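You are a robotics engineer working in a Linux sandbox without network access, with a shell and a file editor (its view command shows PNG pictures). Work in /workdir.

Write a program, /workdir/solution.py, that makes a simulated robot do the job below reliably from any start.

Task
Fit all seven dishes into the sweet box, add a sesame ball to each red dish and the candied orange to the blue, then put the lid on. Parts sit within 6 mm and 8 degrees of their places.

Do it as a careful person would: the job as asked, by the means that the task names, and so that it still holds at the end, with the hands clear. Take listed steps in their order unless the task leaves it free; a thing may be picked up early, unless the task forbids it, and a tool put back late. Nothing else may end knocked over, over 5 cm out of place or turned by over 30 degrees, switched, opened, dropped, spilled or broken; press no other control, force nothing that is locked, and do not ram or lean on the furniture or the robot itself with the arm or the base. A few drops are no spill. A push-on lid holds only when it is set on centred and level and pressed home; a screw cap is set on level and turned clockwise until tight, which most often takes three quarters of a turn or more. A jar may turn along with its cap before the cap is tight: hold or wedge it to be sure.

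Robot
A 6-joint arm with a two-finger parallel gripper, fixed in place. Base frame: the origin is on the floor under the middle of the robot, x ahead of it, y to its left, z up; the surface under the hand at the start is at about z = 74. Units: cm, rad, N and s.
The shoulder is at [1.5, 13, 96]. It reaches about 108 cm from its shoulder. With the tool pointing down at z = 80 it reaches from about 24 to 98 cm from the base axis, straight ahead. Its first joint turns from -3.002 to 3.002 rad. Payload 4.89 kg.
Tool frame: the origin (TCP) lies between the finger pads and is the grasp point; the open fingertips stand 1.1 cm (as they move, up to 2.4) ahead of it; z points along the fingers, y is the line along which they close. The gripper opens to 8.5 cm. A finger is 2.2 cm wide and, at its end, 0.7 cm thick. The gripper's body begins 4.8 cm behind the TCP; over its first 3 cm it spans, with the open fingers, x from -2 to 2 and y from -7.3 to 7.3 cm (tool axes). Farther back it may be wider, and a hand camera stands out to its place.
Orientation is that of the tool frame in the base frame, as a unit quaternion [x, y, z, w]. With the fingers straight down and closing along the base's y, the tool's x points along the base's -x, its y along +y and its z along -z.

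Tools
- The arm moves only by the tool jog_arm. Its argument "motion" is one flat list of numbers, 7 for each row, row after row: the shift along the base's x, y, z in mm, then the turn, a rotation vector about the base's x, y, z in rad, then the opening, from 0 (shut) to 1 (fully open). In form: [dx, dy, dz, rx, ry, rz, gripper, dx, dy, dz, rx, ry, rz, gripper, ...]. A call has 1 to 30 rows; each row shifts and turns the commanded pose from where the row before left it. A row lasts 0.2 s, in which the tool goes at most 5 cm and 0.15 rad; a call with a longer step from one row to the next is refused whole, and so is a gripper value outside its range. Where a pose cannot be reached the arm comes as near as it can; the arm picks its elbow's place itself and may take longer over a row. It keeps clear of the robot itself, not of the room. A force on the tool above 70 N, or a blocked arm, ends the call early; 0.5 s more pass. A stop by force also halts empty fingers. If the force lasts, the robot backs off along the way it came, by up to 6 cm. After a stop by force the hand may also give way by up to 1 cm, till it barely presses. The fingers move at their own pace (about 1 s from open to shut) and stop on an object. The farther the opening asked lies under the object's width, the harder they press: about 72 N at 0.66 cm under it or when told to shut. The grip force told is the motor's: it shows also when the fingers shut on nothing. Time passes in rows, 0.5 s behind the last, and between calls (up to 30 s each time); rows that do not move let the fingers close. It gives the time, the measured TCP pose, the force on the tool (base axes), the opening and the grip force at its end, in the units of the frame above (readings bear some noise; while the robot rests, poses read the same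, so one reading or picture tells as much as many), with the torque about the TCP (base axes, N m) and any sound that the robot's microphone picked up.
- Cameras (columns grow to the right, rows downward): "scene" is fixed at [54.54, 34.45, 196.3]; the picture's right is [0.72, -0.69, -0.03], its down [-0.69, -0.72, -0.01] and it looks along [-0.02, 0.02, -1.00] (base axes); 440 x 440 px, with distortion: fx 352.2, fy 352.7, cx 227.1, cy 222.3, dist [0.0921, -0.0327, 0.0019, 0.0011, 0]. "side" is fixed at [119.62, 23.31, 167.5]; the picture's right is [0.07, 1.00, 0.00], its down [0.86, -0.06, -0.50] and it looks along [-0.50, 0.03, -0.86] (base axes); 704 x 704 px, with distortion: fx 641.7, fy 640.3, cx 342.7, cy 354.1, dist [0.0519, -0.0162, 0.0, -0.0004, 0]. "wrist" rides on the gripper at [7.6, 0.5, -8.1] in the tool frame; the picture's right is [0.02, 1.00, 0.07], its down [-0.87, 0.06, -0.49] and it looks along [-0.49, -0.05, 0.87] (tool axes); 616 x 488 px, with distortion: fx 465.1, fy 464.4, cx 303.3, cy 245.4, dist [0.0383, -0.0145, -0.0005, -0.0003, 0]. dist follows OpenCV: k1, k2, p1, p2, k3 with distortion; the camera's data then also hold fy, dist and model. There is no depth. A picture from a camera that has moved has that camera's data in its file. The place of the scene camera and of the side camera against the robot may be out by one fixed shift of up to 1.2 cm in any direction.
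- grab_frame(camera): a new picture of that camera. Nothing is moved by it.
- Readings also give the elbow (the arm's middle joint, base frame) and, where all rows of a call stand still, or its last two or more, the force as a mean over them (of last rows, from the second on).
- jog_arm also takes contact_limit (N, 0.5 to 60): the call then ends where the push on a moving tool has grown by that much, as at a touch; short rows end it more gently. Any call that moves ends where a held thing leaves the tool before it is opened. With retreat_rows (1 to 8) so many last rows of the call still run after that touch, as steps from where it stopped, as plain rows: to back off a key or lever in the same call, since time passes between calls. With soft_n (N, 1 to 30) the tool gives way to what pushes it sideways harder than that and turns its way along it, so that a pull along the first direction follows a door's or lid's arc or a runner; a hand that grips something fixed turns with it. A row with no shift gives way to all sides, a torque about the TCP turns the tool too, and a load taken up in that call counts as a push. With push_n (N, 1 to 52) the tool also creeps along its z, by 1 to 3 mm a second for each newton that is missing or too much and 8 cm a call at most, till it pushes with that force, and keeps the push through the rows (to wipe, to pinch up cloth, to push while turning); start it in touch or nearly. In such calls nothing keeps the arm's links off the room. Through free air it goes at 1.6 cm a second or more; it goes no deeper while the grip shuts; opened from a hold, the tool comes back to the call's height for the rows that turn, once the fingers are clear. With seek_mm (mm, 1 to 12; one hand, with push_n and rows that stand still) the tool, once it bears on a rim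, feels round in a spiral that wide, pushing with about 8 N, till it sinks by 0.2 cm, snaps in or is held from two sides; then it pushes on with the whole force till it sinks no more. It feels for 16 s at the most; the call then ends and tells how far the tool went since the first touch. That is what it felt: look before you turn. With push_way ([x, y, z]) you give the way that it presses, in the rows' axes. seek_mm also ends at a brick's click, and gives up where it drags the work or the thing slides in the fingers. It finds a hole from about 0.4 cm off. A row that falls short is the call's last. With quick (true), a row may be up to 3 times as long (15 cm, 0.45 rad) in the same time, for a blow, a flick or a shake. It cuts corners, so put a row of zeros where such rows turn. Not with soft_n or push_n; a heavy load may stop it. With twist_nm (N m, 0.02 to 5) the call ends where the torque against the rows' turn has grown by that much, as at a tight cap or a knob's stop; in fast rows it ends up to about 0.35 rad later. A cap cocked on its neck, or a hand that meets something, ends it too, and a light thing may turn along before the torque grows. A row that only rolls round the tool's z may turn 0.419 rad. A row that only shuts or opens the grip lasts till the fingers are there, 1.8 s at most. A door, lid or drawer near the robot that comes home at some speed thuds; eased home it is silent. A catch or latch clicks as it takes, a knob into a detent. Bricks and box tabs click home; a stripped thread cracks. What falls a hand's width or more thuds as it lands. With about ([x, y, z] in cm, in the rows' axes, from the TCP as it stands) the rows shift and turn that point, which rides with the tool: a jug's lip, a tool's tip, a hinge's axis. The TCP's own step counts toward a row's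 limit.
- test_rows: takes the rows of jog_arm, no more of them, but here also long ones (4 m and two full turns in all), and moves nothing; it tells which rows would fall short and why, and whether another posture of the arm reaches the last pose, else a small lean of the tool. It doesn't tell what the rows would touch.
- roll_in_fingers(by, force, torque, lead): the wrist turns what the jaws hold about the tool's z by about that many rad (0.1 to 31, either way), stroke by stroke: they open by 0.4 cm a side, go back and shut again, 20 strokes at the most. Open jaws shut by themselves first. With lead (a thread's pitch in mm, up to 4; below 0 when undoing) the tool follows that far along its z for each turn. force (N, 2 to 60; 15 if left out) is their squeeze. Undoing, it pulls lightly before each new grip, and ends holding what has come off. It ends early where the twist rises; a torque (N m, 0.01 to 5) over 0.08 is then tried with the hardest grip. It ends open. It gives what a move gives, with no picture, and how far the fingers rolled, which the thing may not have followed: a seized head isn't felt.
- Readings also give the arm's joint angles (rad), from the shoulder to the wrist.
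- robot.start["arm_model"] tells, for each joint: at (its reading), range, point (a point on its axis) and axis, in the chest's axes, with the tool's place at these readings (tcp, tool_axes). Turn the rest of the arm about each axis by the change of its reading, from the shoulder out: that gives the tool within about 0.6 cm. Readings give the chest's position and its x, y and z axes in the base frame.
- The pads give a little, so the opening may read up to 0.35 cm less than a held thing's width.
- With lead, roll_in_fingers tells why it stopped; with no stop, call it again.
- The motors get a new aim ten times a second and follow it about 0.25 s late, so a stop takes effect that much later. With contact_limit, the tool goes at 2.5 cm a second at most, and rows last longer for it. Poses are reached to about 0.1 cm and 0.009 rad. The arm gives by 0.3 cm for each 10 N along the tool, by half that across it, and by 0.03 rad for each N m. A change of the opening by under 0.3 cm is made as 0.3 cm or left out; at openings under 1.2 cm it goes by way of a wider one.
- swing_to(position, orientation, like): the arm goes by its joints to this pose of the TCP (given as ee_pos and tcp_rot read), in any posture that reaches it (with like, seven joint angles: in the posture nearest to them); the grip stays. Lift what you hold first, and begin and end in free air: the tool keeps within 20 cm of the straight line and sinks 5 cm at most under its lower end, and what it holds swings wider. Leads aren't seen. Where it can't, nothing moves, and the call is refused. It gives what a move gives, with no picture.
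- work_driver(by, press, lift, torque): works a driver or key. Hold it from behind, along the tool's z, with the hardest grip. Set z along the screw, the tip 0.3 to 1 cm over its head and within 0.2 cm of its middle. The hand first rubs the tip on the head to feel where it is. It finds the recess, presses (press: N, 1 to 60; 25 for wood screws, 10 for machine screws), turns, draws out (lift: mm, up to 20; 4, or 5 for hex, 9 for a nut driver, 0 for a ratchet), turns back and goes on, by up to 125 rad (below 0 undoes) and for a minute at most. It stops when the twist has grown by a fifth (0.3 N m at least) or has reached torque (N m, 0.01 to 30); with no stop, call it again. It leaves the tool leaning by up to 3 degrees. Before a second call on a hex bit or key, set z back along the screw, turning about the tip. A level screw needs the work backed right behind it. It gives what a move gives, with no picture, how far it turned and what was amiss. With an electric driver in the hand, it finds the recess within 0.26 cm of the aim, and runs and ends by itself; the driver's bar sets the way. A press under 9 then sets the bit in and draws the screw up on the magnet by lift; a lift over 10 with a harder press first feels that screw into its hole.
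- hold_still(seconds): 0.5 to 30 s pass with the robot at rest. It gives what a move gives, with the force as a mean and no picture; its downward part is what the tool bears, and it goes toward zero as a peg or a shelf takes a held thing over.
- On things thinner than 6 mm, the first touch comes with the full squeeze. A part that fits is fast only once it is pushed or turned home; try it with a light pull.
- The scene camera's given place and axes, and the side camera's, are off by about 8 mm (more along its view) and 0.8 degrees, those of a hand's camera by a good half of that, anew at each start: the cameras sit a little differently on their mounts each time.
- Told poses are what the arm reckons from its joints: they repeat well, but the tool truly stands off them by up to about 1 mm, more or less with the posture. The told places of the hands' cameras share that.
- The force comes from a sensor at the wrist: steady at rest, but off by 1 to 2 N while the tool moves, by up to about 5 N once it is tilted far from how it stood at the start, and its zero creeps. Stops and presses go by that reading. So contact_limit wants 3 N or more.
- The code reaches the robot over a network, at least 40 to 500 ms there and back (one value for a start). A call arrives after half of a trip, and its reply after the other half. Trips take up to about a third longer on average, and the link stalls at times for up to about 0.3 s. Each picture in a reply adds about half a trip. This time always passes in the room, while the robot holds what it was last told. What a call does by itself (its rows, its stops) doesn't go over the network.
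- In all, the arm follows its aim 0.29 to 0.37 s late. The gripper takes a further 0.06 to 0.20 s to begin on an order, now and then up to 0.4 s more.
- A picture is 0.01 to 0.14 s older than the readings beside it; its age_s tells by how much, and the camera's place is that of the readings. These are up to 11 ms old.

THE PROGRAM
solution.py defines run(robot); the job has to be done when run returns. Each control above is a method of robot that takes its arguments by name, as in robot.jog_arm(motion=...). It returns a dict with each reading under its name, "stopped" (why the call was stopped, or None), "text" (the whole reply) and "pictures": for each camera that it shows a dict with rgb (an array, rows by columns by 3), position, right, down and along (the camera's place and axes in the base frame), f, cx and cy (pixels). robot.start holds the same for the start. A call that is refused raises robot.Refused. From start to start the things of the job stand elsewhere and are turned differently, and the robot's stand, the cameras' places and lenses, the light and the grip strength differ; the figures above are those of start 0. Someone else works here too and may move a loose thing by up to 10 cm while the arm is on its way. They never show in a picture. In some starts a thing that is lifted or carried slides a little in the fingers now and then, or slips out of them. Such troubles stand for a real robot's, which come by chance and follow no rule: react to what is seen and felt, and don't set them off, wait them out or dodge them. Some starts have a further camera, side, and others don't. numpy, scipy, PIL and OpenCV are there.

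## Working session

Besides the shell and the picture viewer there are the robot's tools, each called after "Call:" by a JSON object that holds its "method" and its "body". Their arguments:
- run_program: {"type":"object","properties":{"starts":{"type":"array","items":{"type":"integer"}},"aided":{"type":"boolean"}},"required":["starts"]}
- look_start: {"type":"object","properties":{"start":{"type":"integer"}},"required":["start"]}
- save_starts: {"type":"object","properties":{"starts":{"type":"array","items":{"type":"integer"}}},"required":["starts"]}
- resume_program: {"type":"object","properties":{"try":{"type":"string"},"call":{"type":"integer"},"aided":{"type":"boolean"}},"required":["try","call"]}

Start 0 reads:
time: 0.0
ee_pos: [38.13, 25.41, 105.45]
tcp_rot: [0.0, 1.0, 0.0, -0.001]
ft_force: [0.0, 0.0, 0.0]
ft_torque: [0.0, 0.0, 0.0]
gripper_width: 8.51
gripper_force: 0.1
joint angles: [0.335, -0.23, 0.0, 1.998, 1.768, 1.571, 0.335]
elbow: [-3.42, -2.5, 137.4]
chest position: [-0.01, 0.02, 96.0]
chest axes: [[1.0, 0.0, 0.0], [0.0, 1.0, 0.0], [0.0, 0.0, 1.0]]
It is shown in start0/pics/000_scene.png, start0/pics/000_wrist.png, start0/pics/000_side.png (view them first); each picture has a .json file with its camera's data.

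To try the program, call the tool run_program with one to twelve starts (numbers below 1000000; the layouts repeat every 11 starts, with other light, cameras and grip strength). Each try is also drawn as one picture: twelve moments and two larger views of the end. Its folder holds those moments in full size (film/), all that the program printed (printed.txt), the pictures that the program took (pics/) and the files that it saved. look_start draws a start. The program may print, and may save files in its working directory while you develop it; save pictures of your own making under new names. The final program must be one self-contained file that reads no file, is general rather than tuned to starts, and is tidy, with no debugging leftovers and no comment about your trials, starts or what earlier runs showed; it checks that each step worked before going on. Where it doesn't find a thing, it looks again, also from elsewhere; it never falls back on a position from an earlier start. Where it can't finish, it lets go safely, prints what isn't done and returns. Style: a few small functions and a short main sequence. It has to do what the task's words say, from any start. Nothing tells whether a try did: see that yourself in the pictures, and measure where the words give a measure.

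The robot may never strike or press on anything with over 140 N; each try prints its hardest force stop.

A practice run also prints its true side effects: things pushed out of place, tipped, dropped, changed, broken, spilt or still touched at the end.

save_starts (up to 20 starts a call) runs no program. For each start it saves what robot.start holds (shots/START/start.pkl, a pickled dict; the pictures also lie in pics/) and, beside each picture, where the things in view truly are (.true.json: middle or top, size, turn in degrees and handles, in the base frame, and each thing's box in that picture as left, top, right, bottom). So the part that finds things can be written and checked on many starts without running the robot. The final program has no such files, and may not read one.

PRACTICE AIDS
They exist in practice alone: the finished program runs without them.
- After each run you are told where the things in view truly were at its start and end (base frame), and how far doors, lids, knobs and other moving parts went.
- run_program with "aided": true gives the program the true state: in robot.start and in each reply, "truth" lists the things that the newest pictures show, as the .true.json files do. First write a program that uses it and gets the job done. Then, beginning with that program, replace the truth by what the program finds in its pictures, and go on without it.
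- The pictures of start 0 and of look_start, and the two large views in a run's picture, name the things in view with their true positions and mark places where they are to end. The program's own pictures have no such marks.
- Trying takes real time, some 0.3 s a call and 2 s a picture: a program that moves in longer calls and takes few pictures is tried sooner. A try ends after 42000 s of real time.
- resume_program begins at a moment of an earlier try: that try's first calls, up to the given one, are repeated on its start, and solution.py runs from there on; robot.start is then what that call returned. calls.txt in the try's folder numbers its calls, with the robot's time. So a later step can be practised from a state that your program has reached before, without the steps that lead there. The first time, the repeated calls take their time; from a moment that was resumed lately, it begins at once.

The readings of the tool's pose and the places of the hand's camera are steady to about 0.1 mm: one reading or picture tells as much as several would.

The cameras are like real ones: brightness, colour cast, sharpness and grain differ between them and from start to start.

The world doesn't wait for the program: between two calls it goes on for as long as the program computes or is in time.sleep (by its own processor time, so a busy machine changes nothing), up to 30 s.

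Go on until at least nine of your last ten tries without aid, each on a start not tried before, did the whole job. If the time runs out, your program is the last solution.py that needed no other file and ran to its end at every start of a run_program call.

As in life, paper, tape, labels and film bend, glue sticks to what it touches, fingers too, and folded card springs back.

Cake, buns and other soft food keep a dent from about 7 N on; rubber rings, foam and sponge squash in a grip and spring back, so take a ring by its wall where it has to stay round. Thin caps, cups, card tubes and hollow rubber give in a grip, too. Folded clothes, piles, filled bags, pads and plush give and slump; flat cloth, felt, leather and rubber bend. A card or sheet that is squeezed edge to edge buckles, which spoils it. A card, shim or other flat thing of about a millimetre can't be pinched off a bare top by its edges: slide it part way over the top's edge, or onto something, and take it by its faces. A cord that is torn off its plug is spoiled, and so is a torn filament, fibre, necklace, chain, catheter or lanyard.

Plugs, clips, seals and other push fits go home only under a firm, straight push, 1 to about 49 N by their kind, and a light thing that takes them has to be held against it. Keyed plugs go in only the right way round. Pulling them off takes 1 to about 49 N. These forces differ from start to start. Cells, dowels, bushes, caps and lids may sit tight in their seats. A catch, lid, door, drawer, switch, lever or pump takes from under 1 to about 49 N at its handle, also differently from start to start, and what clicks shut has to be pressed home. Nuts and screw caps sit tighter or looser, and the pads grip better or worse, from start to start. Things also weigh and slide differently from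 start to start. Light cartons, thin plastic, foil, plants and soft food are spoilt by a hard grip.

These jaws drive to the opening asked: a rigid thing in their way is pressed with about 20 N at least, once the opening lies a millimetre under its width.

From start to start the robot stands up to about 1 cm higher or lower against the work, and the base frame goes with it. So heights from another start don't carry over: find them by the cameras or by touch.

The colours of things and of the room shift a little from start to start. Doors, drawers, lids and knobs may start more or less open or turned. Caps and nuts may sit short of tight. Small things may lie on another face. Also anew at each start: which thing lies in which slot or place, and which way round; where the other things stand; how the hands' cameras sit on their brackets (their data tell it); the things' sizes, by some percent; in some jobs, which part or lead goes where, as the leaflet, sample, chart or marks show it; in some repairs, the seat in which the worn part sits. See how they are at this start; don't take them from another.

```bash
cd /workdir && ls -laR . | head -50 && for f in start0/pics/*.json; do echo $f; cat $f; echo; done; nproc; free -g; python3 -V
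```

```text
.:
total 16
drwxr-xr-x  4 agent agent 4096 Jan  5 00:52 .
drwxr-xr-x 22 root  root  4096 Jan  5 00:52 ..
drwxr-xr-x  2 agent agent 4096 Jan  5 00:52 pics
drwxr-xr-x  3 agent agent 4096 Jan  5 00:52 start0

./pics:
total 8
drwxr-xr-x 2 agent agent 4096 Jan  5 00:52 .
drwxr-xr-x 4 agent agent 4096 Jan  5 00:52 ..

./start0:
total 12
drwxr-xr-x 3 agent agent 4096 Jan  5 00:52 .
drwxr-xr-x 4 agent agent 4096 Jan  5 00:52 ..
drwxr-xr-x 2 agent agent 4096 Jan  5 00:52 pics

./start0/pics:
total 1132
drwxr-xr-x 2 agent agent   4096 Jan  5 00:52 .
drwxr-xr-x 3 agent agent   4096 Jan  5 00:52 ..
-rw-r--r-- 1 agent agent    278 Jan  1  1970 000_scene.json
-rw-r--r-- 1 agent agent 219137 Jan  1  1970 000_scene.png
-rw-r--r-- 1 agent agent    270 Jan  1  1970 000_side.json
-rw-r--r-- 1 agent agent 594889 Jan  1  1970 000_side.png
-rw-r--r-- 1 agent agent    274 Jan  1  1970 000_wrist.json
-rw-r--r-- 1 agent agent 318191 Jan  1  1970 000_wrist.png
start0/pics/000_scene.json
{"position": [54.54, 34.45, 196.3], "right": [0.7221, -0.6912, -0.0289], "down": [-0.6916, -0.7222, -0.0066], "along": [-0.0163, 0.0248, -0.9996], "f": 352.2, "cx": 227.1, "cy": 222.3, "fy": 352.7, "dist": [0.0921, -0.0327, 0.0019, 0.0011, 0], "model": "radial", "age_s": 0.092}
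start0/pics/000_side.json
{"position": [119.62, 23.31, 167.5], "right": [0.0676, 0.9977, 0.0], "down": [0.8621, -0.0584, -0.5034], "along": [-0.5022, 0.034, -0.8641], "f": 641.7, "cx": 342.7, "cy": 354.1, "fy": 640.3, "dist": [0.0519, -0.0162, 0.0, -0.0004, 0], "model": "radial", "age_s": 0.072}
start0/pics/000_wrist.json
{"position": [30.7, 26.04, 113.57], "right": [-0.0234, 0.997, -0.0738], "down": [0.872, 0.0565, 0.4862], "along": [0.4889, -0.053, -0.8707], "f": 465.1, "cx": 303.3, "cy": 245.4, "fy": 464.4, "dist": [0.0383, -0.0145, -0.0005, -0.0003, 0], "model": "radial", "age_s": 0.029}
2
               total        used        free      shared  buff/cache   available
Mem:               3           0           3           0           0           3
Swap:              0           0           0
Python 3.13.15
```

View /workdir/start0/pics/000_scene.png

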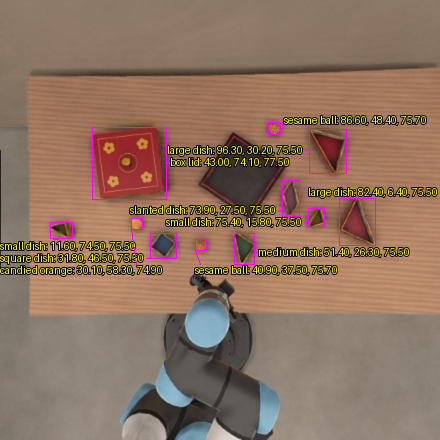

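View /workdir/start0/pics/000_wrist.png

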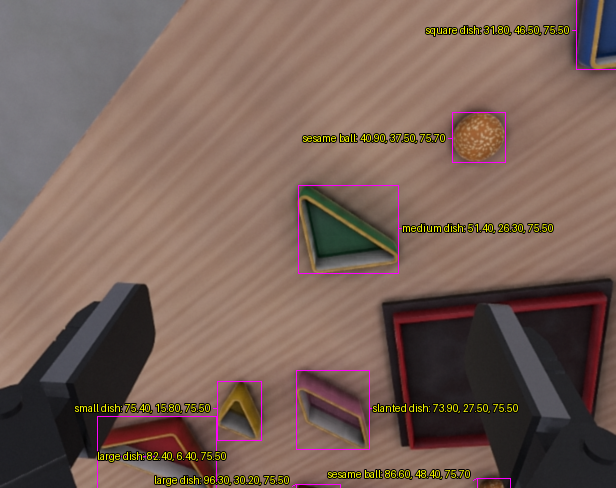

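View /workdir/start0/pics/000_side.png

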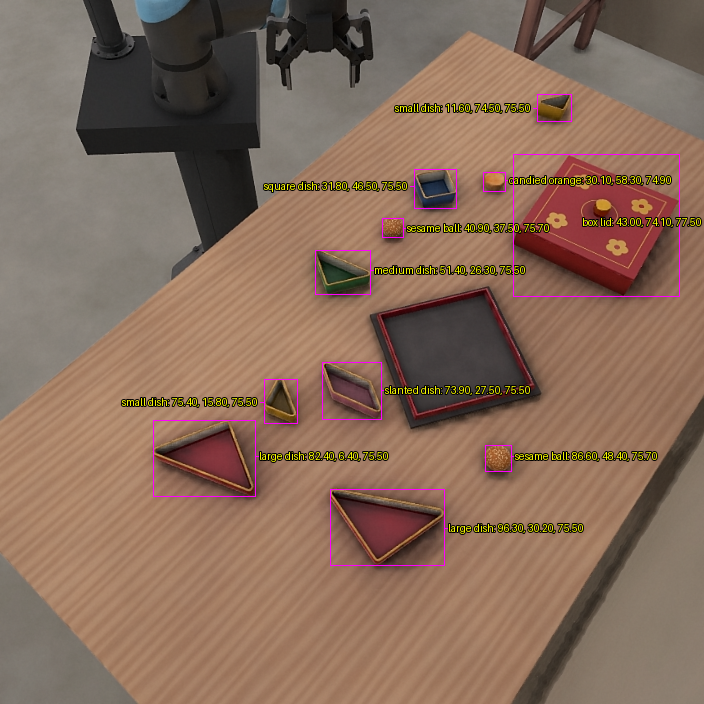

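Call:
{"method": "save_starts", "body": {"starts": [0,1,2,3,4,5,6,7,8,9,10,11,12,13,14,15,16,17,18,19]}}

```text
shots/0: start.pkl, pics/000_scene.true.json, pics/000_wrist.true.json, pics/000_side.true.json
shots/1: start.pkl, pics/000_scene.true.json, pics/000_wrist.true.json, pics/000_side.true.json
shots/2: start.pkl, pics/000_scene.true.json, pics/000_wrist.true.json, pics/000_side.true.json
shots/3: start.pkl, pics/000_scene.true.json, pics/000_wrist.true.json, pics/000_side.true.json
shots/4: start.pkl, pics/000_scene.true.json, pics/000_wrist.true.json, pics/000_side.true.json
shots/5: start.pkl, pics/000_scene.true.json, pics/000_wrist.true.json, pics/000_side.true.json
shots/6: start.pkl, pics/000_scene.true.json, pics/000_wrist.true.json, pics/000_side.true.json
shots/7: start.pkl, pics/000_scene.true.json, pics/000_wrist.true.json, pics/000_side.true.json
shots/8: start.pkl, pics/000_scene.true.json, pics/000_wrist.true.json, pics/000_side.true.json
shots/9: start.pkl, pics/000_scene.true.json, pics/000_wrist.true.json, pics/000_side.true.json
shots/10: start.pkl, pics/000_scene.true.json, pics/000_wrist.true.json, pics/000_side.true.json
shots/11: start.pkl, pics/000_scene.true.json, pics/000_wrist.true.json, pics/000_side.true.json
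shots/12: start.pkl, pics/000_scene.true.json, pics/000_wrist.true.json, pics/000_side.true.json
shots/13: start.pkl, pics/000_scene.true.json, pics/000_wrist.true.json, pics/000_side.true.json
shots/14: start.pkl, pics/000_scene.true.json, pics/000_wrist.true.json, pics/000_side.true.json
shots/15: start.pkl, pics/000_scene.true.json, pics/000_wrist.true.json, pics/000_side.true.json
shots/16: start.pkl, pics/000_scene.true.json, pics/000_wrist.true.json, pics/000_side.true.json
shots/17: start.pkl, pics/000_scene.true.json, pics/000_wrist.true.json, pics/000_side.true.json
shots/18: start.pkl, pics/000_scene.true.json, pics/000_wrist.true.json, pics/000_side.true.json
shots/19: start.pkl, pics/000_scene.true.json, pics/000_wrist.true.json, pics/000_side.true.json
```

Call:
{"method": "look_start", "body": {"start": 1}}

```text
time: 0.0
ee_pos: [10.45, 42.44, 101.65]
tcp_rot: [0.0, 1.0, 0.0, 0.0]
ft_force: [0.0, 0.0, 0.0]
ft_torque: [0.0, 0.0, 0.0]
gripper_width: 8.51
gripper_force: 0.1
joint angles: [1.147, -0.161, 0.0, 2.046, 1.885, 1.571, 1.147]
elbow: [2.59, -5.89, 138.0]
chest position: [0.01, 0.0, 96.0]
chest axes: [[1.0, 0.0, 0.0], [0.0, 1.0, 0.0], [0.0, 0.0, 1.0]]
pictures: runs/002_start1/pics/000_scene.png, runs/002_start1/pics/000_wrist.png, runs/002_start1/pics/000_side.png
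```

```bash
cd /workdir && cat shots/0/pics/000_scene.true.json; echo; cat shots/1/pics/000_scene.true.json; echo; python3 -c "
import pickle
d=pickle.load(open('shots/0/start.pkl','rb'))
for k,v in d.items():
    if k=='pictures':
        for c,p in v.items(): print(c,{a:(b if a!='rgb' else (b.shape,b.dtype)) for a,b in p.items()})
    else: print(k,v)
"; pip list 2>/dev/null; ls shots/*/pics | head -40
```

```text
{"time_s": 0.0, "things": [{"name": "large dish", "centre": [82.4, 6.4, 75.5], "size": [16.3, 8.8, 3.0], "yaw": 65.0, "tilt": 0, "foot_top_z": [74.0, 77.0], "box": [339, 198, 375, 245]}, {"name": "large dish", "centre": [96.3, 30.2, 75.5], "size": [16.3, 8.8, 3.0], "yaw": -105.0, "tilt": 0, "foot_top_z": [74.0, 77.0], "box": [309, 129, 346, 173]}, {"name": "medium dish", "centre": [51.4, 26.3, 75.5], "size": [10.9, 6.1, 3.0], "yaw": -122.0, "tilt": 0, "foot_top_z": [74.0, 77.0], "box": [234, 233, 254, 264]}, {"name": "small dish", "centre": [75.4, 15.8, 75.5], "size": [7.0, 4.1, 3.0], "yaw": -162.0, "tilt": 0, "foot_top_z": [74.0, 77.0], "box": [308, 208, 324, 227]}, {"name": "small dish", "centre": [11.6, 74.5, 75.5], "size": [7.0, 4.1, 3.0], "yaw": -75.0, "tilt": 0, "foot_top_z": [74.0, 77.0], "box": [50, 222, 72, 238]}, {"name": "square dish", "centre": [31.8, 46.5, 75.5], "size": [6.4, 6.4, 3.0], "yaw": 100.0, "tilt": 0, "foot_top_z": [74.0, 77.0], "box": [150, 233, 176, 258]}, {"name": "slanted dish", "centre": [73.9, 27.5, 75.5], "size": [11.7, 4.5, 3.0], "yaw": 60.0, "tilt": 0, "foot_top_z": [74.0, 77.0], "box": [282, 180, 299, 216]}, {"name": "sesame ball", "centre": [40.9, 37.5, 75.7], "size": [3.9, 3.7, 3.3], "yaw": -16.0, "tilt": 0, "foot_top_z": [74.0, 77.4], "box": [195, 239, 206, 250]}, {"name": "sesame ball", "centre": [86.6, 48.4, 75.7], "size":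 [3.9, 3.7, 3.3], "yaw": 43.0, "tilt": 0, "foot_top_z": [74.0, 77.4], "box": [268, 122, 280, 134]}, {"name": "candied orange", "centre": [30.1, 58.3, 74.9], "size": [3.9, 3.9, 1.8], "yaw": -113.0, "tilt": 0, "foot_top_z": [74.0, 75.8], "box": [131, 218, 142, 229]}, {"name": "box lid", "centre": [43.0, 74.1, 77.5], "size": [21.2, 21.2, 7.0], "yaw": -37.0, "tilt": 0, "foot_top_z": [74.0, 81.0], "box": [92, 127, 166, 199]}]}
{"time_s": 0.0, "things": [{"name": "large dish", "centre": [79.5, 36.1, 76.4], "size": [16.3, 8.8, 3.0], "yaw": 163.0, "tilt": 0, "foot_top_z": [74.9, 77.9], "box": [281, 278, 312, 333]}, {"name": "large dish", "centre": [93.6, 9.3, 76.4], "size": [16.3, 8.8, 3.0], "yaw": -152.0, "tilt": 0, "foot_top_z": [74.9, 77.9], "box": [209, 343, 250, 390]}, {"name": "medium dish", "centre": [38.2, 13.7, 76.4], "size": [10.8, 6.1, 3.0], "yaw": -45.0, "tilt": 0, "foot_top_z": [74.9, 77.9], "box": [178, 178, 202, 208]}, {"name": "small dish", "centre": [60.9, 15.8, 76.4], "size": [7.0, 4.1, 3.0], "yaw": 157.0, "tilt": 0, "foot_top_z": [74.9, 77.9], "box": [210, 251, 225, 274]}, {"name": "small dish", "centre": [23.4, 32.6, 76.4], "size": [7.0, 4.1, 3.0], "yaw": 132.0, "tilt": 0, "foot_top_z": [74.9, 77.9], "box": [234, 137, 249, 157]}, {"name": "square dish", "centre": [68.8, 7.0, 76.4], "size": [6.4, 6.4, 3.0], "yaw": -80.0, "tilt": 0, "foot_top_z": [74.9, 77.9], "box": [181, 279, 207, 306]}, {"name": "slanted dish", "centre": [57.2, -2.5, 76.4], "size": [11.6, 4.5, 3.0], "yaw": -63.0, "tilt": 0, "foot_top_z": [74.9, 77.9], "box": [138, 253, 175, 275]}, {"name": "sesame ball", "centre": [17.0, 72.4, 76.6], "size": [3.9, 3.7, 3.3], "yaw": -77.0, "tilt": 0, "foot_top_z": [74.9, 78.3], "box": [340, 97, 351, 109]}, {"name": "sesame ball", "centre": [36.6, 42.9, 76.6],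 "size": [3.9, 3.7, 3.3], "yaw": 48.0, "tilt": 0, "foot_top_z": [74.9, 78.3], "box": [272, 167, 284, 178]}, {"name": "candied orange", "centre": [26.1, 63.2, 75.8], "size": [3.9, 3.9, 1.8], "yaw": -166.0, "tilt": 0, "foot_top_z": [74.9, 76.7], "box": [321, 126, 333, 138]}, {"name": "box lid", "centre": [47.5, 69.2, 78.4], "size": [21.1, 21.1, 7.0], "yaw": -111.0, "tilt": 0, "foot_top_z": [74.9, 81.9], "box": [330, 147, 403, 219]}]}
stopped None
text time: 0.0
ee_pos: [38.13, 25.41, 105.45]
tcp_rot: [0.0, 1.0, 0.0, -0.001]
ft_force: [0.0, 0.0, 0.0]
ft_torque: [0.0, 0.0, 0.0]
gripper_width: 8.51
gripper_force: 0.1
joint angles: [0.335, -0.23, 0.0, 1.998, 1.768, 1.571, 0.335]
elbow: [-3.42, -2.5, 137.4]
chest position: [-0.01, 0.02, 96.0]
chest axes: [[1.0, 0.0, 0.0], [0.0, 1.0, 0.0], [0.0, 0.0, 1.0]]
time 0.0
ee_pos [38.13, 25.41, 105.45]
tcp_rot [0.0, 1.0, 0.0, -0.001]
ft_force [0.0, 0.0, 0.0]
ft_torque [0.0, 0.0, 0.0]
gripper_width 8.51
gripper_force 0.1
joint angles [0.335, -0.23, 0.0, 1.998, 1.768, 1.571, 0.335]
elbow [-3.42, -2.5, 137.4]
chest position [-0.01, 0.02, 96.0]
chest axes [[1.0, 0.0, 0.0], [0.0, 1.0, 0.0], [0.0, 0.0, 1.0]]
scene {'position': array([ 54.54,  34.45, 196.3 ]), 'right': array([ 0.7221, -0.6912, -0.0289]), 'down': array([-0.6916, -0.7222, -0.0066]), 'along': array([-0.0163,  0.0248, -0.9996]), 'f': 352.2, 'cx': 227.1, 'cy': 222.3, 'fy': 352.7, 'dist': array([ 0.0921, -0.0327,  0.0019,  0.0011,  0.    ]), 'model': 'radial', 'age_s': 0.092, 'rgb': ((440, 440, 3), dtype('uint8'))}
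wrist {'position': array([ 30.7 ,  26.04, 113.57]), 'right': array([-0.0234,  0.997 , -0.0738]), 'down': array([0.872 , 0.0565, 0.4862]), 'along': array([ 0.4889, -0.053 , -0.8707]), 'f': 465.1, 'cx': 303.3, 'cy': 245.4, 'fy': 464.4, 'dist': array([ 0.0383, -0.0145, -0.0005, -0.0003,  0.    ]), 'model': 'radial', 'age_s': 0.029, 'rgb': ((488, 616, 3), dtype('uint8'))}
side {'position': array([119.62,  23.31, 167.5 ]), 'right': array([0.0676, 0.9977, 0.    ]), 'down': array([ 0.8621, -0.0584, -0.5034]), 'along': array([-0.5022,  0.034 , -0.8641]), 'f': 641.7, 'cx': 342.7, 'cy': 354.1, 'fy': 640.3, 'dist': array([ 0.0519, -0.0162,  0.    , -0.0004,  0.    ]), 'model': 'radial', 'age_s': 0.072, 'rgb': ((704, 704, 3), dtype('uint8'))}
arm_model {'at': [0.33528, -0.23003, 0.0, 1.99927, 1.76819, 1.57027, 0.33493], 'range': [[-2.96706, 2.96706], [-1.65806, 1.95477], [0.0, 0.0], [0.03491, 2.86234], [-1.15192, 4.76475], [-2.96706, 2.96706], [-3.05433, 3.05433]], 'point': [[6.0, 0.0, 0.0], [1.46, 13.03, 0.0], [1.46, 13.03, 0.0], [-3.38, -2.53, 41.38], [32.91, 10.11, 33.66], [28.73, 22.11, 33.66], [38.16, 25.4, 23.65]], 'axis': [[0.0, 0.0, 1.0], [-0.329, 0.9443, 0.0], [0.0, 0.0, 0.0], [-0.329, 0.9443, 0.0], [0.329, -0.9443, 0.0], [-0.9443, -0.329, 0.0009], [-0.001, 0.0003, -1.0]], 'slides': [False, False, False, False, False, False, False], 'tcp': [38.15, 25.4, 9.44], 'tool_axes': [[-1.0, -0.0002, 0.001], [-0.0002, 1.0, 0.0003], [-0.001, 0.0003, -1.0]]}
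shots/0/pics:
000_scene.json
000_scene.png
000_scene.true.json
000_side.json
000_side.png
000_side.true.json
000_wrist.json
000_wrist.png
000_wrist.true.json

shots/1/pics:
000_scene.json
000_scene.png
000_scene.true.json
000_side.json
000_side.png
000_side.true.json
000_wrist.json
000_wrist.png
000_wrist.true.json

shots/10/pics:
000_scene.json
000_scene.png
000_scene.true.json
000_side.json
000_side.png
000_side.true.json
000_wrist.json
000_wrist.png
000_wrist.true.json

shots/11/pics:
000_scene.json
000_scene.png
000_scene.true.json
000_side.json
000_side.png
000_side.true.json
```

View /workdir/runs/002_start1/pics/000_side.png

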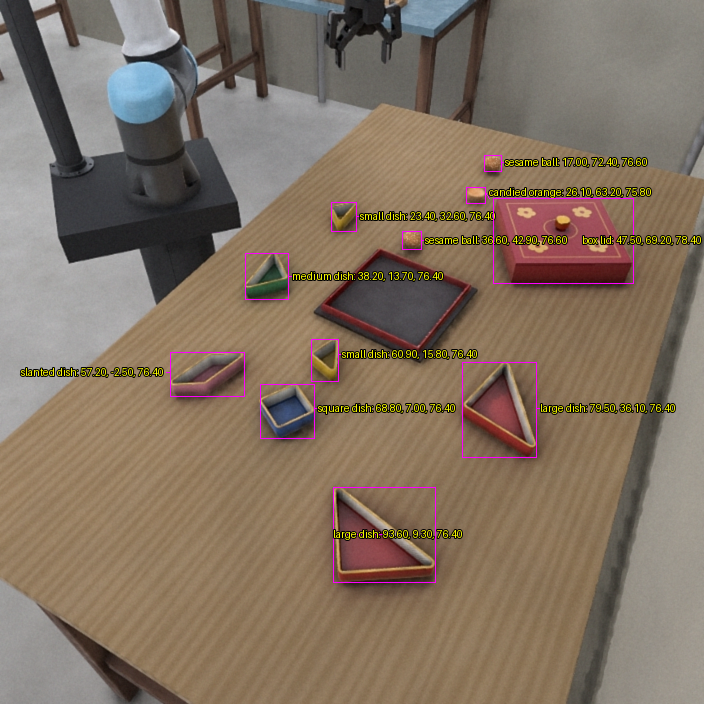

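```bash
cd /workdir && mkdir -p dev && python3 -c "
import cv2,numpy as np,json
ims=[cv2.imread(f'shots/{i}/pics/000_scene.png') for i in range(20)]
print([i.shape for i in ims])
ims=[cv2.resize(i,(440,440)) for i in ims]
cv2.imwrite('dev/m1.png',np.vstack([np.hstack(ims[r*4:r*4+4]) for r in range(3)]))
cv2.imwrite('dev/m2.png',np.vstack([np.hstack(ims[r*4:r*4+4]) for r in range(3,5)]))
import pickle
for i in range(20):
    t={}
    for c in ['scene','side','wrist']:
        for x in json.load(open(f'shots/{i}/pics/000_{c}.true.json'))['things']:
            t[(x['name'],tuple(x['centre']))]=x
    d=pickle.load(open(f'shots/{i}/start.pkl','rb'))
    print(i,len(t),d['ee_pos'],d['tcp_rot'],d['pictures']['scene']['position'],d['pictures']['scene']['f'],d['pictures']['wrist']['f'])
    print('   ',{x['name'].split()[0]:x['size'] for x in t.values()}, min(x['foot_top_z'][0] for x in t.values()), max(x['tilt'] for x in t.values()))
    print('   r',sorted(round(np.hypot(*x['centre'][:2])) for x in t.values()))
"; python3 -c "import cv2,scipy,numpy;print(cv2.__version__,scipy.__version__,numpy.__version__)"; python3 -c "import matplotlib"
```

```text
[(440, 440, 3), (440, 440, 3), (440, 440, 3), (440, 440, 3), (440, 440, 3), (440, 440, 3), (440, 440, 3), (440, 440, 3), (440, 440, 3), (440, 440, 3), (440, 440, 3), (440, 440, 3), (440, 440, 3), (440, 440, 3), (440, 440, 3), (440, 440, 3), (440, 440, 3), (440, 440, 3), (440, 440, 3), (440, 440, 3)]
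0 11 [38.13, 25.41, 105.45] [0.0, 1.0, 0.0, -0.001] [ 54.54  34.45 196.3 ] 352.2 465.1
    {'large': [16.3, 8.8, 3.0], 'medium': [10.9, 6.1, 3.0], 'small': [7.0, 4.1, 3.0], 'square': [6.4, 6.4, 3.0], 'slanted': [11.7, 4.5, 3.0], 'sesame': [3.9, 3.7, 3.3], 'candied': [3.9, 3.9, 1.8], 'box': [21.2, 21.2, 7.0]} 74.0 0
   r [55, 56, 58, 66, 75, 77, 79, 83, 86, 99, 101]
1 11 [10.45, 42.44, 101.65] [0.0, 1.0, 0.0, 0.0] [ 82.27  14.6  192.16] 370.9 457.5
    {'large': [16.3, 8.8, 3.0], 'medium': [10.8, 6.1, 3.0], 'small': [7.0, 4.1, 3.0], 'square': [6.4, 6.4, 3.0], 'slanted': [11.6, 4.5, 3.0], 'sesame': [3.9, 3.7, 3.3], 'candied': [3.9, 3.9, 1.8], 'box': [21.1, 21.1, 7.0]} 74.9 0
   r [40, 41, 56, 57, 63, 68, 69, 74, 84, 87, 94]
2 12 [26.02, 49.09, 100.5] [-0.001, 1.0, 0.001, 0.0] [ 69.94  58.6  187.91] 383.9 393.8
    {'large': [17.5, 9.4, 3.2], 'medium': [11.7, 6.5, 3.2], 'small': [7.5, 4.4, 3.2], 'square': [6.9, 6.9, 3.2], 'slanted': [12.5, 4.8, 3.2], 'sesame': [4.2, 4.0, 3.6], 'candied': [4.2, 4.2, 1.9], 'box': [22.7, 22.7, 7.5], 'sweet': [23.5, 23.5, 2.2]} 74.3 0
   r [53, 56, 64, 64, 67, 69, 74, 77, 80, 91, 95, 98]
3 11 [50.02, -11.74, 99.66] [-0.001, 1.0, 0.0, 0.001] [ 56.16  56.56 190.97] 378.4 377.0
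    {'large': [16.5, 8.9, 3.0], 'medium': [11.0, 6.1, 3.0], 'small': [7.1, 4.2, 3.0], 'square': [6.5, 6.5, 3.0], 'slanted': [11.8, 4.5, 3.0], 'sesame': [3.9, 3.7, 3.4], 'candied': [3.9, 3.9, 1.8], 'box': [21.4, 21.4, 7.0]} 73.5 0
   r [58, 62, 69, 72, 79, 82, 87, 90, 94, 106, 107]
4 12 [15.02, 44.06, 104.78] [0.0, 1.0, 0.0, 0.0] [ 50.19  74.02 188.14] 342.8 382.1
    {'large': [18.1, 9.8, 3.3], 'medium': [12.1, 6.8, 3.3], 'small': [7.8, 4.6, 3.3], 'square': [7.1, 7.1, 3.3], 'slanted': [13.0, 5.0, 3.3], 'sesame': [4.3, 4.1, 3.7], 'candied': [4.3, 4.3, 2.0], 'box': [23.6, 23.6, 7.7], 'sweet': [24.4, 24.4, 2.3]} 73.3 0
   r [43, 48, 55, 61, 65, 76, 78, 83, 86, 88, 91, 92]
5 12 [23.61, 49.13, 105.57] [0.0, 1.0, 0.0, 0.0] [  5.62  71.49 226.44] 530.7 415.3
    {'large': [16.4, 8.8, 3.0], 'medium': [10.9, 6.1, 3.0], 'small': [7.1, 4.2, 3.0], 'square': [6.4, 6.4, 3.0], 'slanted': [11.7, 4.5, 3.0], 'sesame': [3.9, 3.7, 3.4], 'candied': [3.9, 3.9, 1.8], 'box': [21.3, 21.3, 7.0], 'sweet': [22.0, 22.0, 2.1]} 74.6 0
   r [43, 46, 51, 56, 65, 65, 73, 76, 79, 81, 87, 96]
6 11 [55.78, 5.51, 104.35] [0.0, 1.0, 0.0, 0.0] [ 78.78  21.56 193.47] 341.3 457.4
    {'large': [17.3, 9.3, 3.2], 'medium': [11.5, 6.4, 3.2], 'small': [7.5, 4.4, 3.2], 'square': [6.8, 6.8, 3.2], 'slanted': [12.4, 4.8, 3.2], 'sesame': [4.1, 3.9, 3.5], 'candied': [4.1, 4.1, 1.9], 'box': [22.5, 22.5, 7.4]} 73.4 0
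   r [52, 57, 62, 70, 76, 78, 86, 93, 94, 99, 102]
7 12 [56.09, 30.65, 100.0] [0.0, 1.0, 0.001, 0.0] [ 70.56   2.56 196.48] 370.0 433.2
    {'large': [17.5, 9.4, 3.2], 'medium': [11.7, 6.5, 3.2], 'small': [7.5, 4.5, 3.2], 'square': [6.9, 6.9, 3.2], 'slanted': [12.5, 4.8, 3.2], 'sesame': [4.2, 4.0, 3.6], 'candied': [4.2, 4.2, 1.9], 'box': [22.8, 22.8, 7.5], 'sweet': [23.6, 23.6, 2.2]} 74.0 0
   r [57, 61, 67, 68, 79, 84, 85, 91, 92, 96, 109, 110]
8 11 [61.4, -14.99, 99.51] [0.001, 1.0, 0.001, -0.001] [ 75.3   31.53 194.98] 363.9 459.8
    {'large': [17.7, 9.5, 3.2], 'medium': [11.8, 6.6, 3.2], 'small': [7.6, 4.5, 3.2], 'square': [6.9, 6.9, 3.2], 'slanted': [12.7, 4.9, 3.2], 'sesame': [4.2, 4.0, 3.6], 'candied': [4.2, 4.2, 1.9], 'box': [23.0, 23.0, 7.6]} 74.5 0
   r [52, 57, 57, 63, 69, 69, 69, 83, 93, 94, 102]
9 12 [31.23, 55.93, 105.22] [0.0, 1.0, 0.0, 0.0] [ 68.64  11.62 179.68] 417.9 476.6
    {'large': [16.8, 9.1, 3.1], 'medium': [11.2, 6.3, 3.1], 'small': [7.2, 4.3, 3.1], 'square': [6.6, 6.6, 3.1], 'slanted': [12.0, 4.6, 3.1], 'sesame': [4.0, 3.8, 3.4], 'candied': [4.0, 4.0, 1.8], 'box': [21.8, 21.8, 7.2], 'sweet': [22.6, 22.6, 2.1]} 73.0 0
   r [46, 52, 52, 56, 59, 66, 73, 84, 84, 85, 93, 95]
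10 11 [-0.5, 61.65, 106.03] [0.0, 1.0, 0.0, 0.0] [ 30.69  56.86 192.37] 351.3 434.6
    {'large': [18.3, 9.8, 3.3], 'medium': [12.2, 6.8, 3.3], 'small': [7.9, 4.6, 3.3], 'square': [7.2, 7.2, 3.3], 'slanted': [13.1, 5.0, 3.3], 'sesame': [4.4, 4.2, 3.7], 'candied': [4.4, 4.4, 2.0], 'box': [23.7, 23.7, 7.8]} 74.4 0
   r [55, 61, 71, 71, 74, 89, 90, 92, 92, 102, 105]
11 12 [46.97, 21.69, 106.02] [0.0, 1.0, 0.0, 0.0] [ 35.46  73.94 190.32] 348.1 448.2
    {'large': [16.3, 8.8, 3.0], 'medium': [10.9, 6.1, 3.0], 'small': [7.0, 4.1, 3.0], 'square': [6.4, 6.4, 3.0], 'slanted': [11.7, 4.5, 3.0], 'sesame': [3.9, 3.7, 3.3], 'candied': [3.9, 3.9, 1.8], 'box': [21.2, 21.2, 7.0], 'sweet': [21.9, 21.9, 2.0]} 74.0 0
   r [55, 56, 58, 66, 75, 77, 79, 81, 83, 86, 99, 101]
12 12 [40.94, 36.24, 102.35] [0.0, 1.0, 0.0, 0.0] [ 80.79  28.64 230.43] 453.6 389.3
    {'large': [16.3, 8.8, 3.0], 'medium': [10.8, 6.1, 3.0], 'small': [7.0, 4.1, 3.0], 'square': [6.4, 6.4, 3.0], 'slanted': [11.6, 4.5, 3.0], 'sesame': [3.9, 3.7, 3.3], 'candied': [3.9, 3.9, 1.8], 'box': [21.1, 21.1, 7.0], 'sweet': [21.9, 21.9, 2.0]} 74.9 0
   r [40, 41, 56, 57, 61, 63, 68, 69, 74, 84, 87, 94]
13 11 [55.86, 4.47, 99.64] [0.0, 1.0, 0.0, 0.0] [ 77.52  32.6  187.74] 379.2 459.9
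    {'large': [17.5, 9.4, 3.2], 'medium': [11.7, 6.5, 3.2], 'small': [7.5, 4.4, 3.2], 'square': [6.9, 6.9, 3.2], 'slanted': [12.5, 4.8, 3.2], 'sesame': [4.2, 4.0, 3.6], 'candied': [4.2, 4.2, 1.9], 'box': [22.7, 22.7, 7.5]} 74.3 0
   r [53, 56, 64, 64, 67, 69, 74, 80, 91, 95, 98]
14 11 [28.26, 36.0, 99.64] [-0.001, 1.0, 0.0, -0.001] [ 88.73  28.25 192.4 ] 367.3 401.7
    {'large': [16.5, 8.9, 3.0], 'medium': [11.0, 6.1, 3.0], 'small': [7.1, 4.2, 3.0], 'square': [6.5, 6.5, 3.0], 'slanted': [11.8, 4.5, 3.0], 'sesame': [3.9, 3.7, 3.4], 'candied': [3.9, 3.9, 1.8], 'box': [21.4, 21.4, 7.0]} 73.5 0
   r [58, 62, 69, 72, 79, 82, 87, 90, 94, 106, 107]
15 11 [-1.31, 43.27, 106.68] [0.0, 1.0, 0.0, 0.0] [ 56.28  54.78 189.51] 326.6 421.9
    {'large': [18.1, 9.8, 3.3], 'medium': [12.1, 6.8, 3.3], 'small': [7.8, 4.6, 3.3], 'square': [7.1, 7.1, 3.3], 'slanted': [13.0, 5.0, 3.3], 'sesame': [4.3, 4.1, 3.7], 'candied': [4.3, 4.3, 2.0], 'box': [23.6, 23.6, 7.7]} 73.3 0
   r [43, 48, 55, 61, 76, 78, 83, 86, 88, 91, 92]
16 11 [7.58, 63.56, 106.18] [0.0, 1.0, 0.0, 0.0] [ 54.25  55.52 196.4 ] 445.1 406.0
    {'large': [16.4, 8.8, 3.0], 'medium': [10.9, 6.1, 3.0], 'small': [7.1, 4.2, 3.0], 'square': [6.4, 6.4, 3.0], 'slanted': [11.7, 4.5, 3.0], 'sesame': [3.9, 3.7, 3.4], 'candied': [3.9, 3.9, 1.8], 'box': [21.3, 21.3, 7.0]} 74.6 0
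   r [43, 46, 51, 56, 65, 73, 76, 79, 81, 87, 96]
17 11 [3.88, 61.59, 97.7] [0.0, 1.0, -0.001, 0.0] [ 45.82  22.73 195.77] 327.8 404.3
    {'large': [17.3, 9.3, 3.2], 'medium': [11.5, 6.4, 3.2], 'small': [7.5, 4.4, 3.2], 'square': [6.8, 6.8, 3.2], 'slanted': [12.4, 4.8, 3.2], 'sesame': [4.1, 3.9, 3.5], 'candied': [4.1, 4.1, 1.9], 'box': [22.5, 22.5, 7.4]} 73.4 0
   r [52, 57, 62, 70, 76, 78, 86, 93, 94, 99, 102]
18 11 [43.88, -22.42, 105.85] [0.0, 1.0, -0.001, -0.002] [ 78.83  10.49 197.88] 345.7 396.4
    {'large': [17.5, 9.4, 3.2], 'medium': [11.7, 6.5, 3.2], 'small': [7.5, 4.5, 3.2], 'square': [6.9, 6.9, 3.2], 'slanted': [12.5, 4.8, 3.2], 'sesame': [4.2, 4.0, 3.6], 'candied': [4.2, 4.2, 1.9], 'box': [22.8, 22.8, 7.5]} 74.0 0
   r [57, 61, 67, 68, 84, 85, 91, 92, 96, 109, 110]
19 11 [17.95, 51.25, 102.76] [0.0, 1.0, 0.0, 0.0] [ 76.72  16.88 193.74] 358.1 378.5
    {'large': [17.7, 9.5, 3.2], 'medium': [11.8, 6.6, 3.2], 'small': [7.6, 4.5, 3.2], 'square': [6.9, 6.9, 3.2], 'slanted': [12.7, 4.9, 3.2], 'sesame': [4.2, 4.0, 3.6], 'candied': [4.2, 4.2, 1.9], 'box': [23.0, 23.0, 7.6]} 74.5 0
   r [52, 57, 57, 63, 69, 69, 69, 83, 93, 94, 102]
4.12.0 1.16.1 2.3.5Traceback (most recent call last):
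  File "<string>", line 1, in <module>
    import matplotlib
ModuleNotFoundError: No module named 'matplotlib'
```

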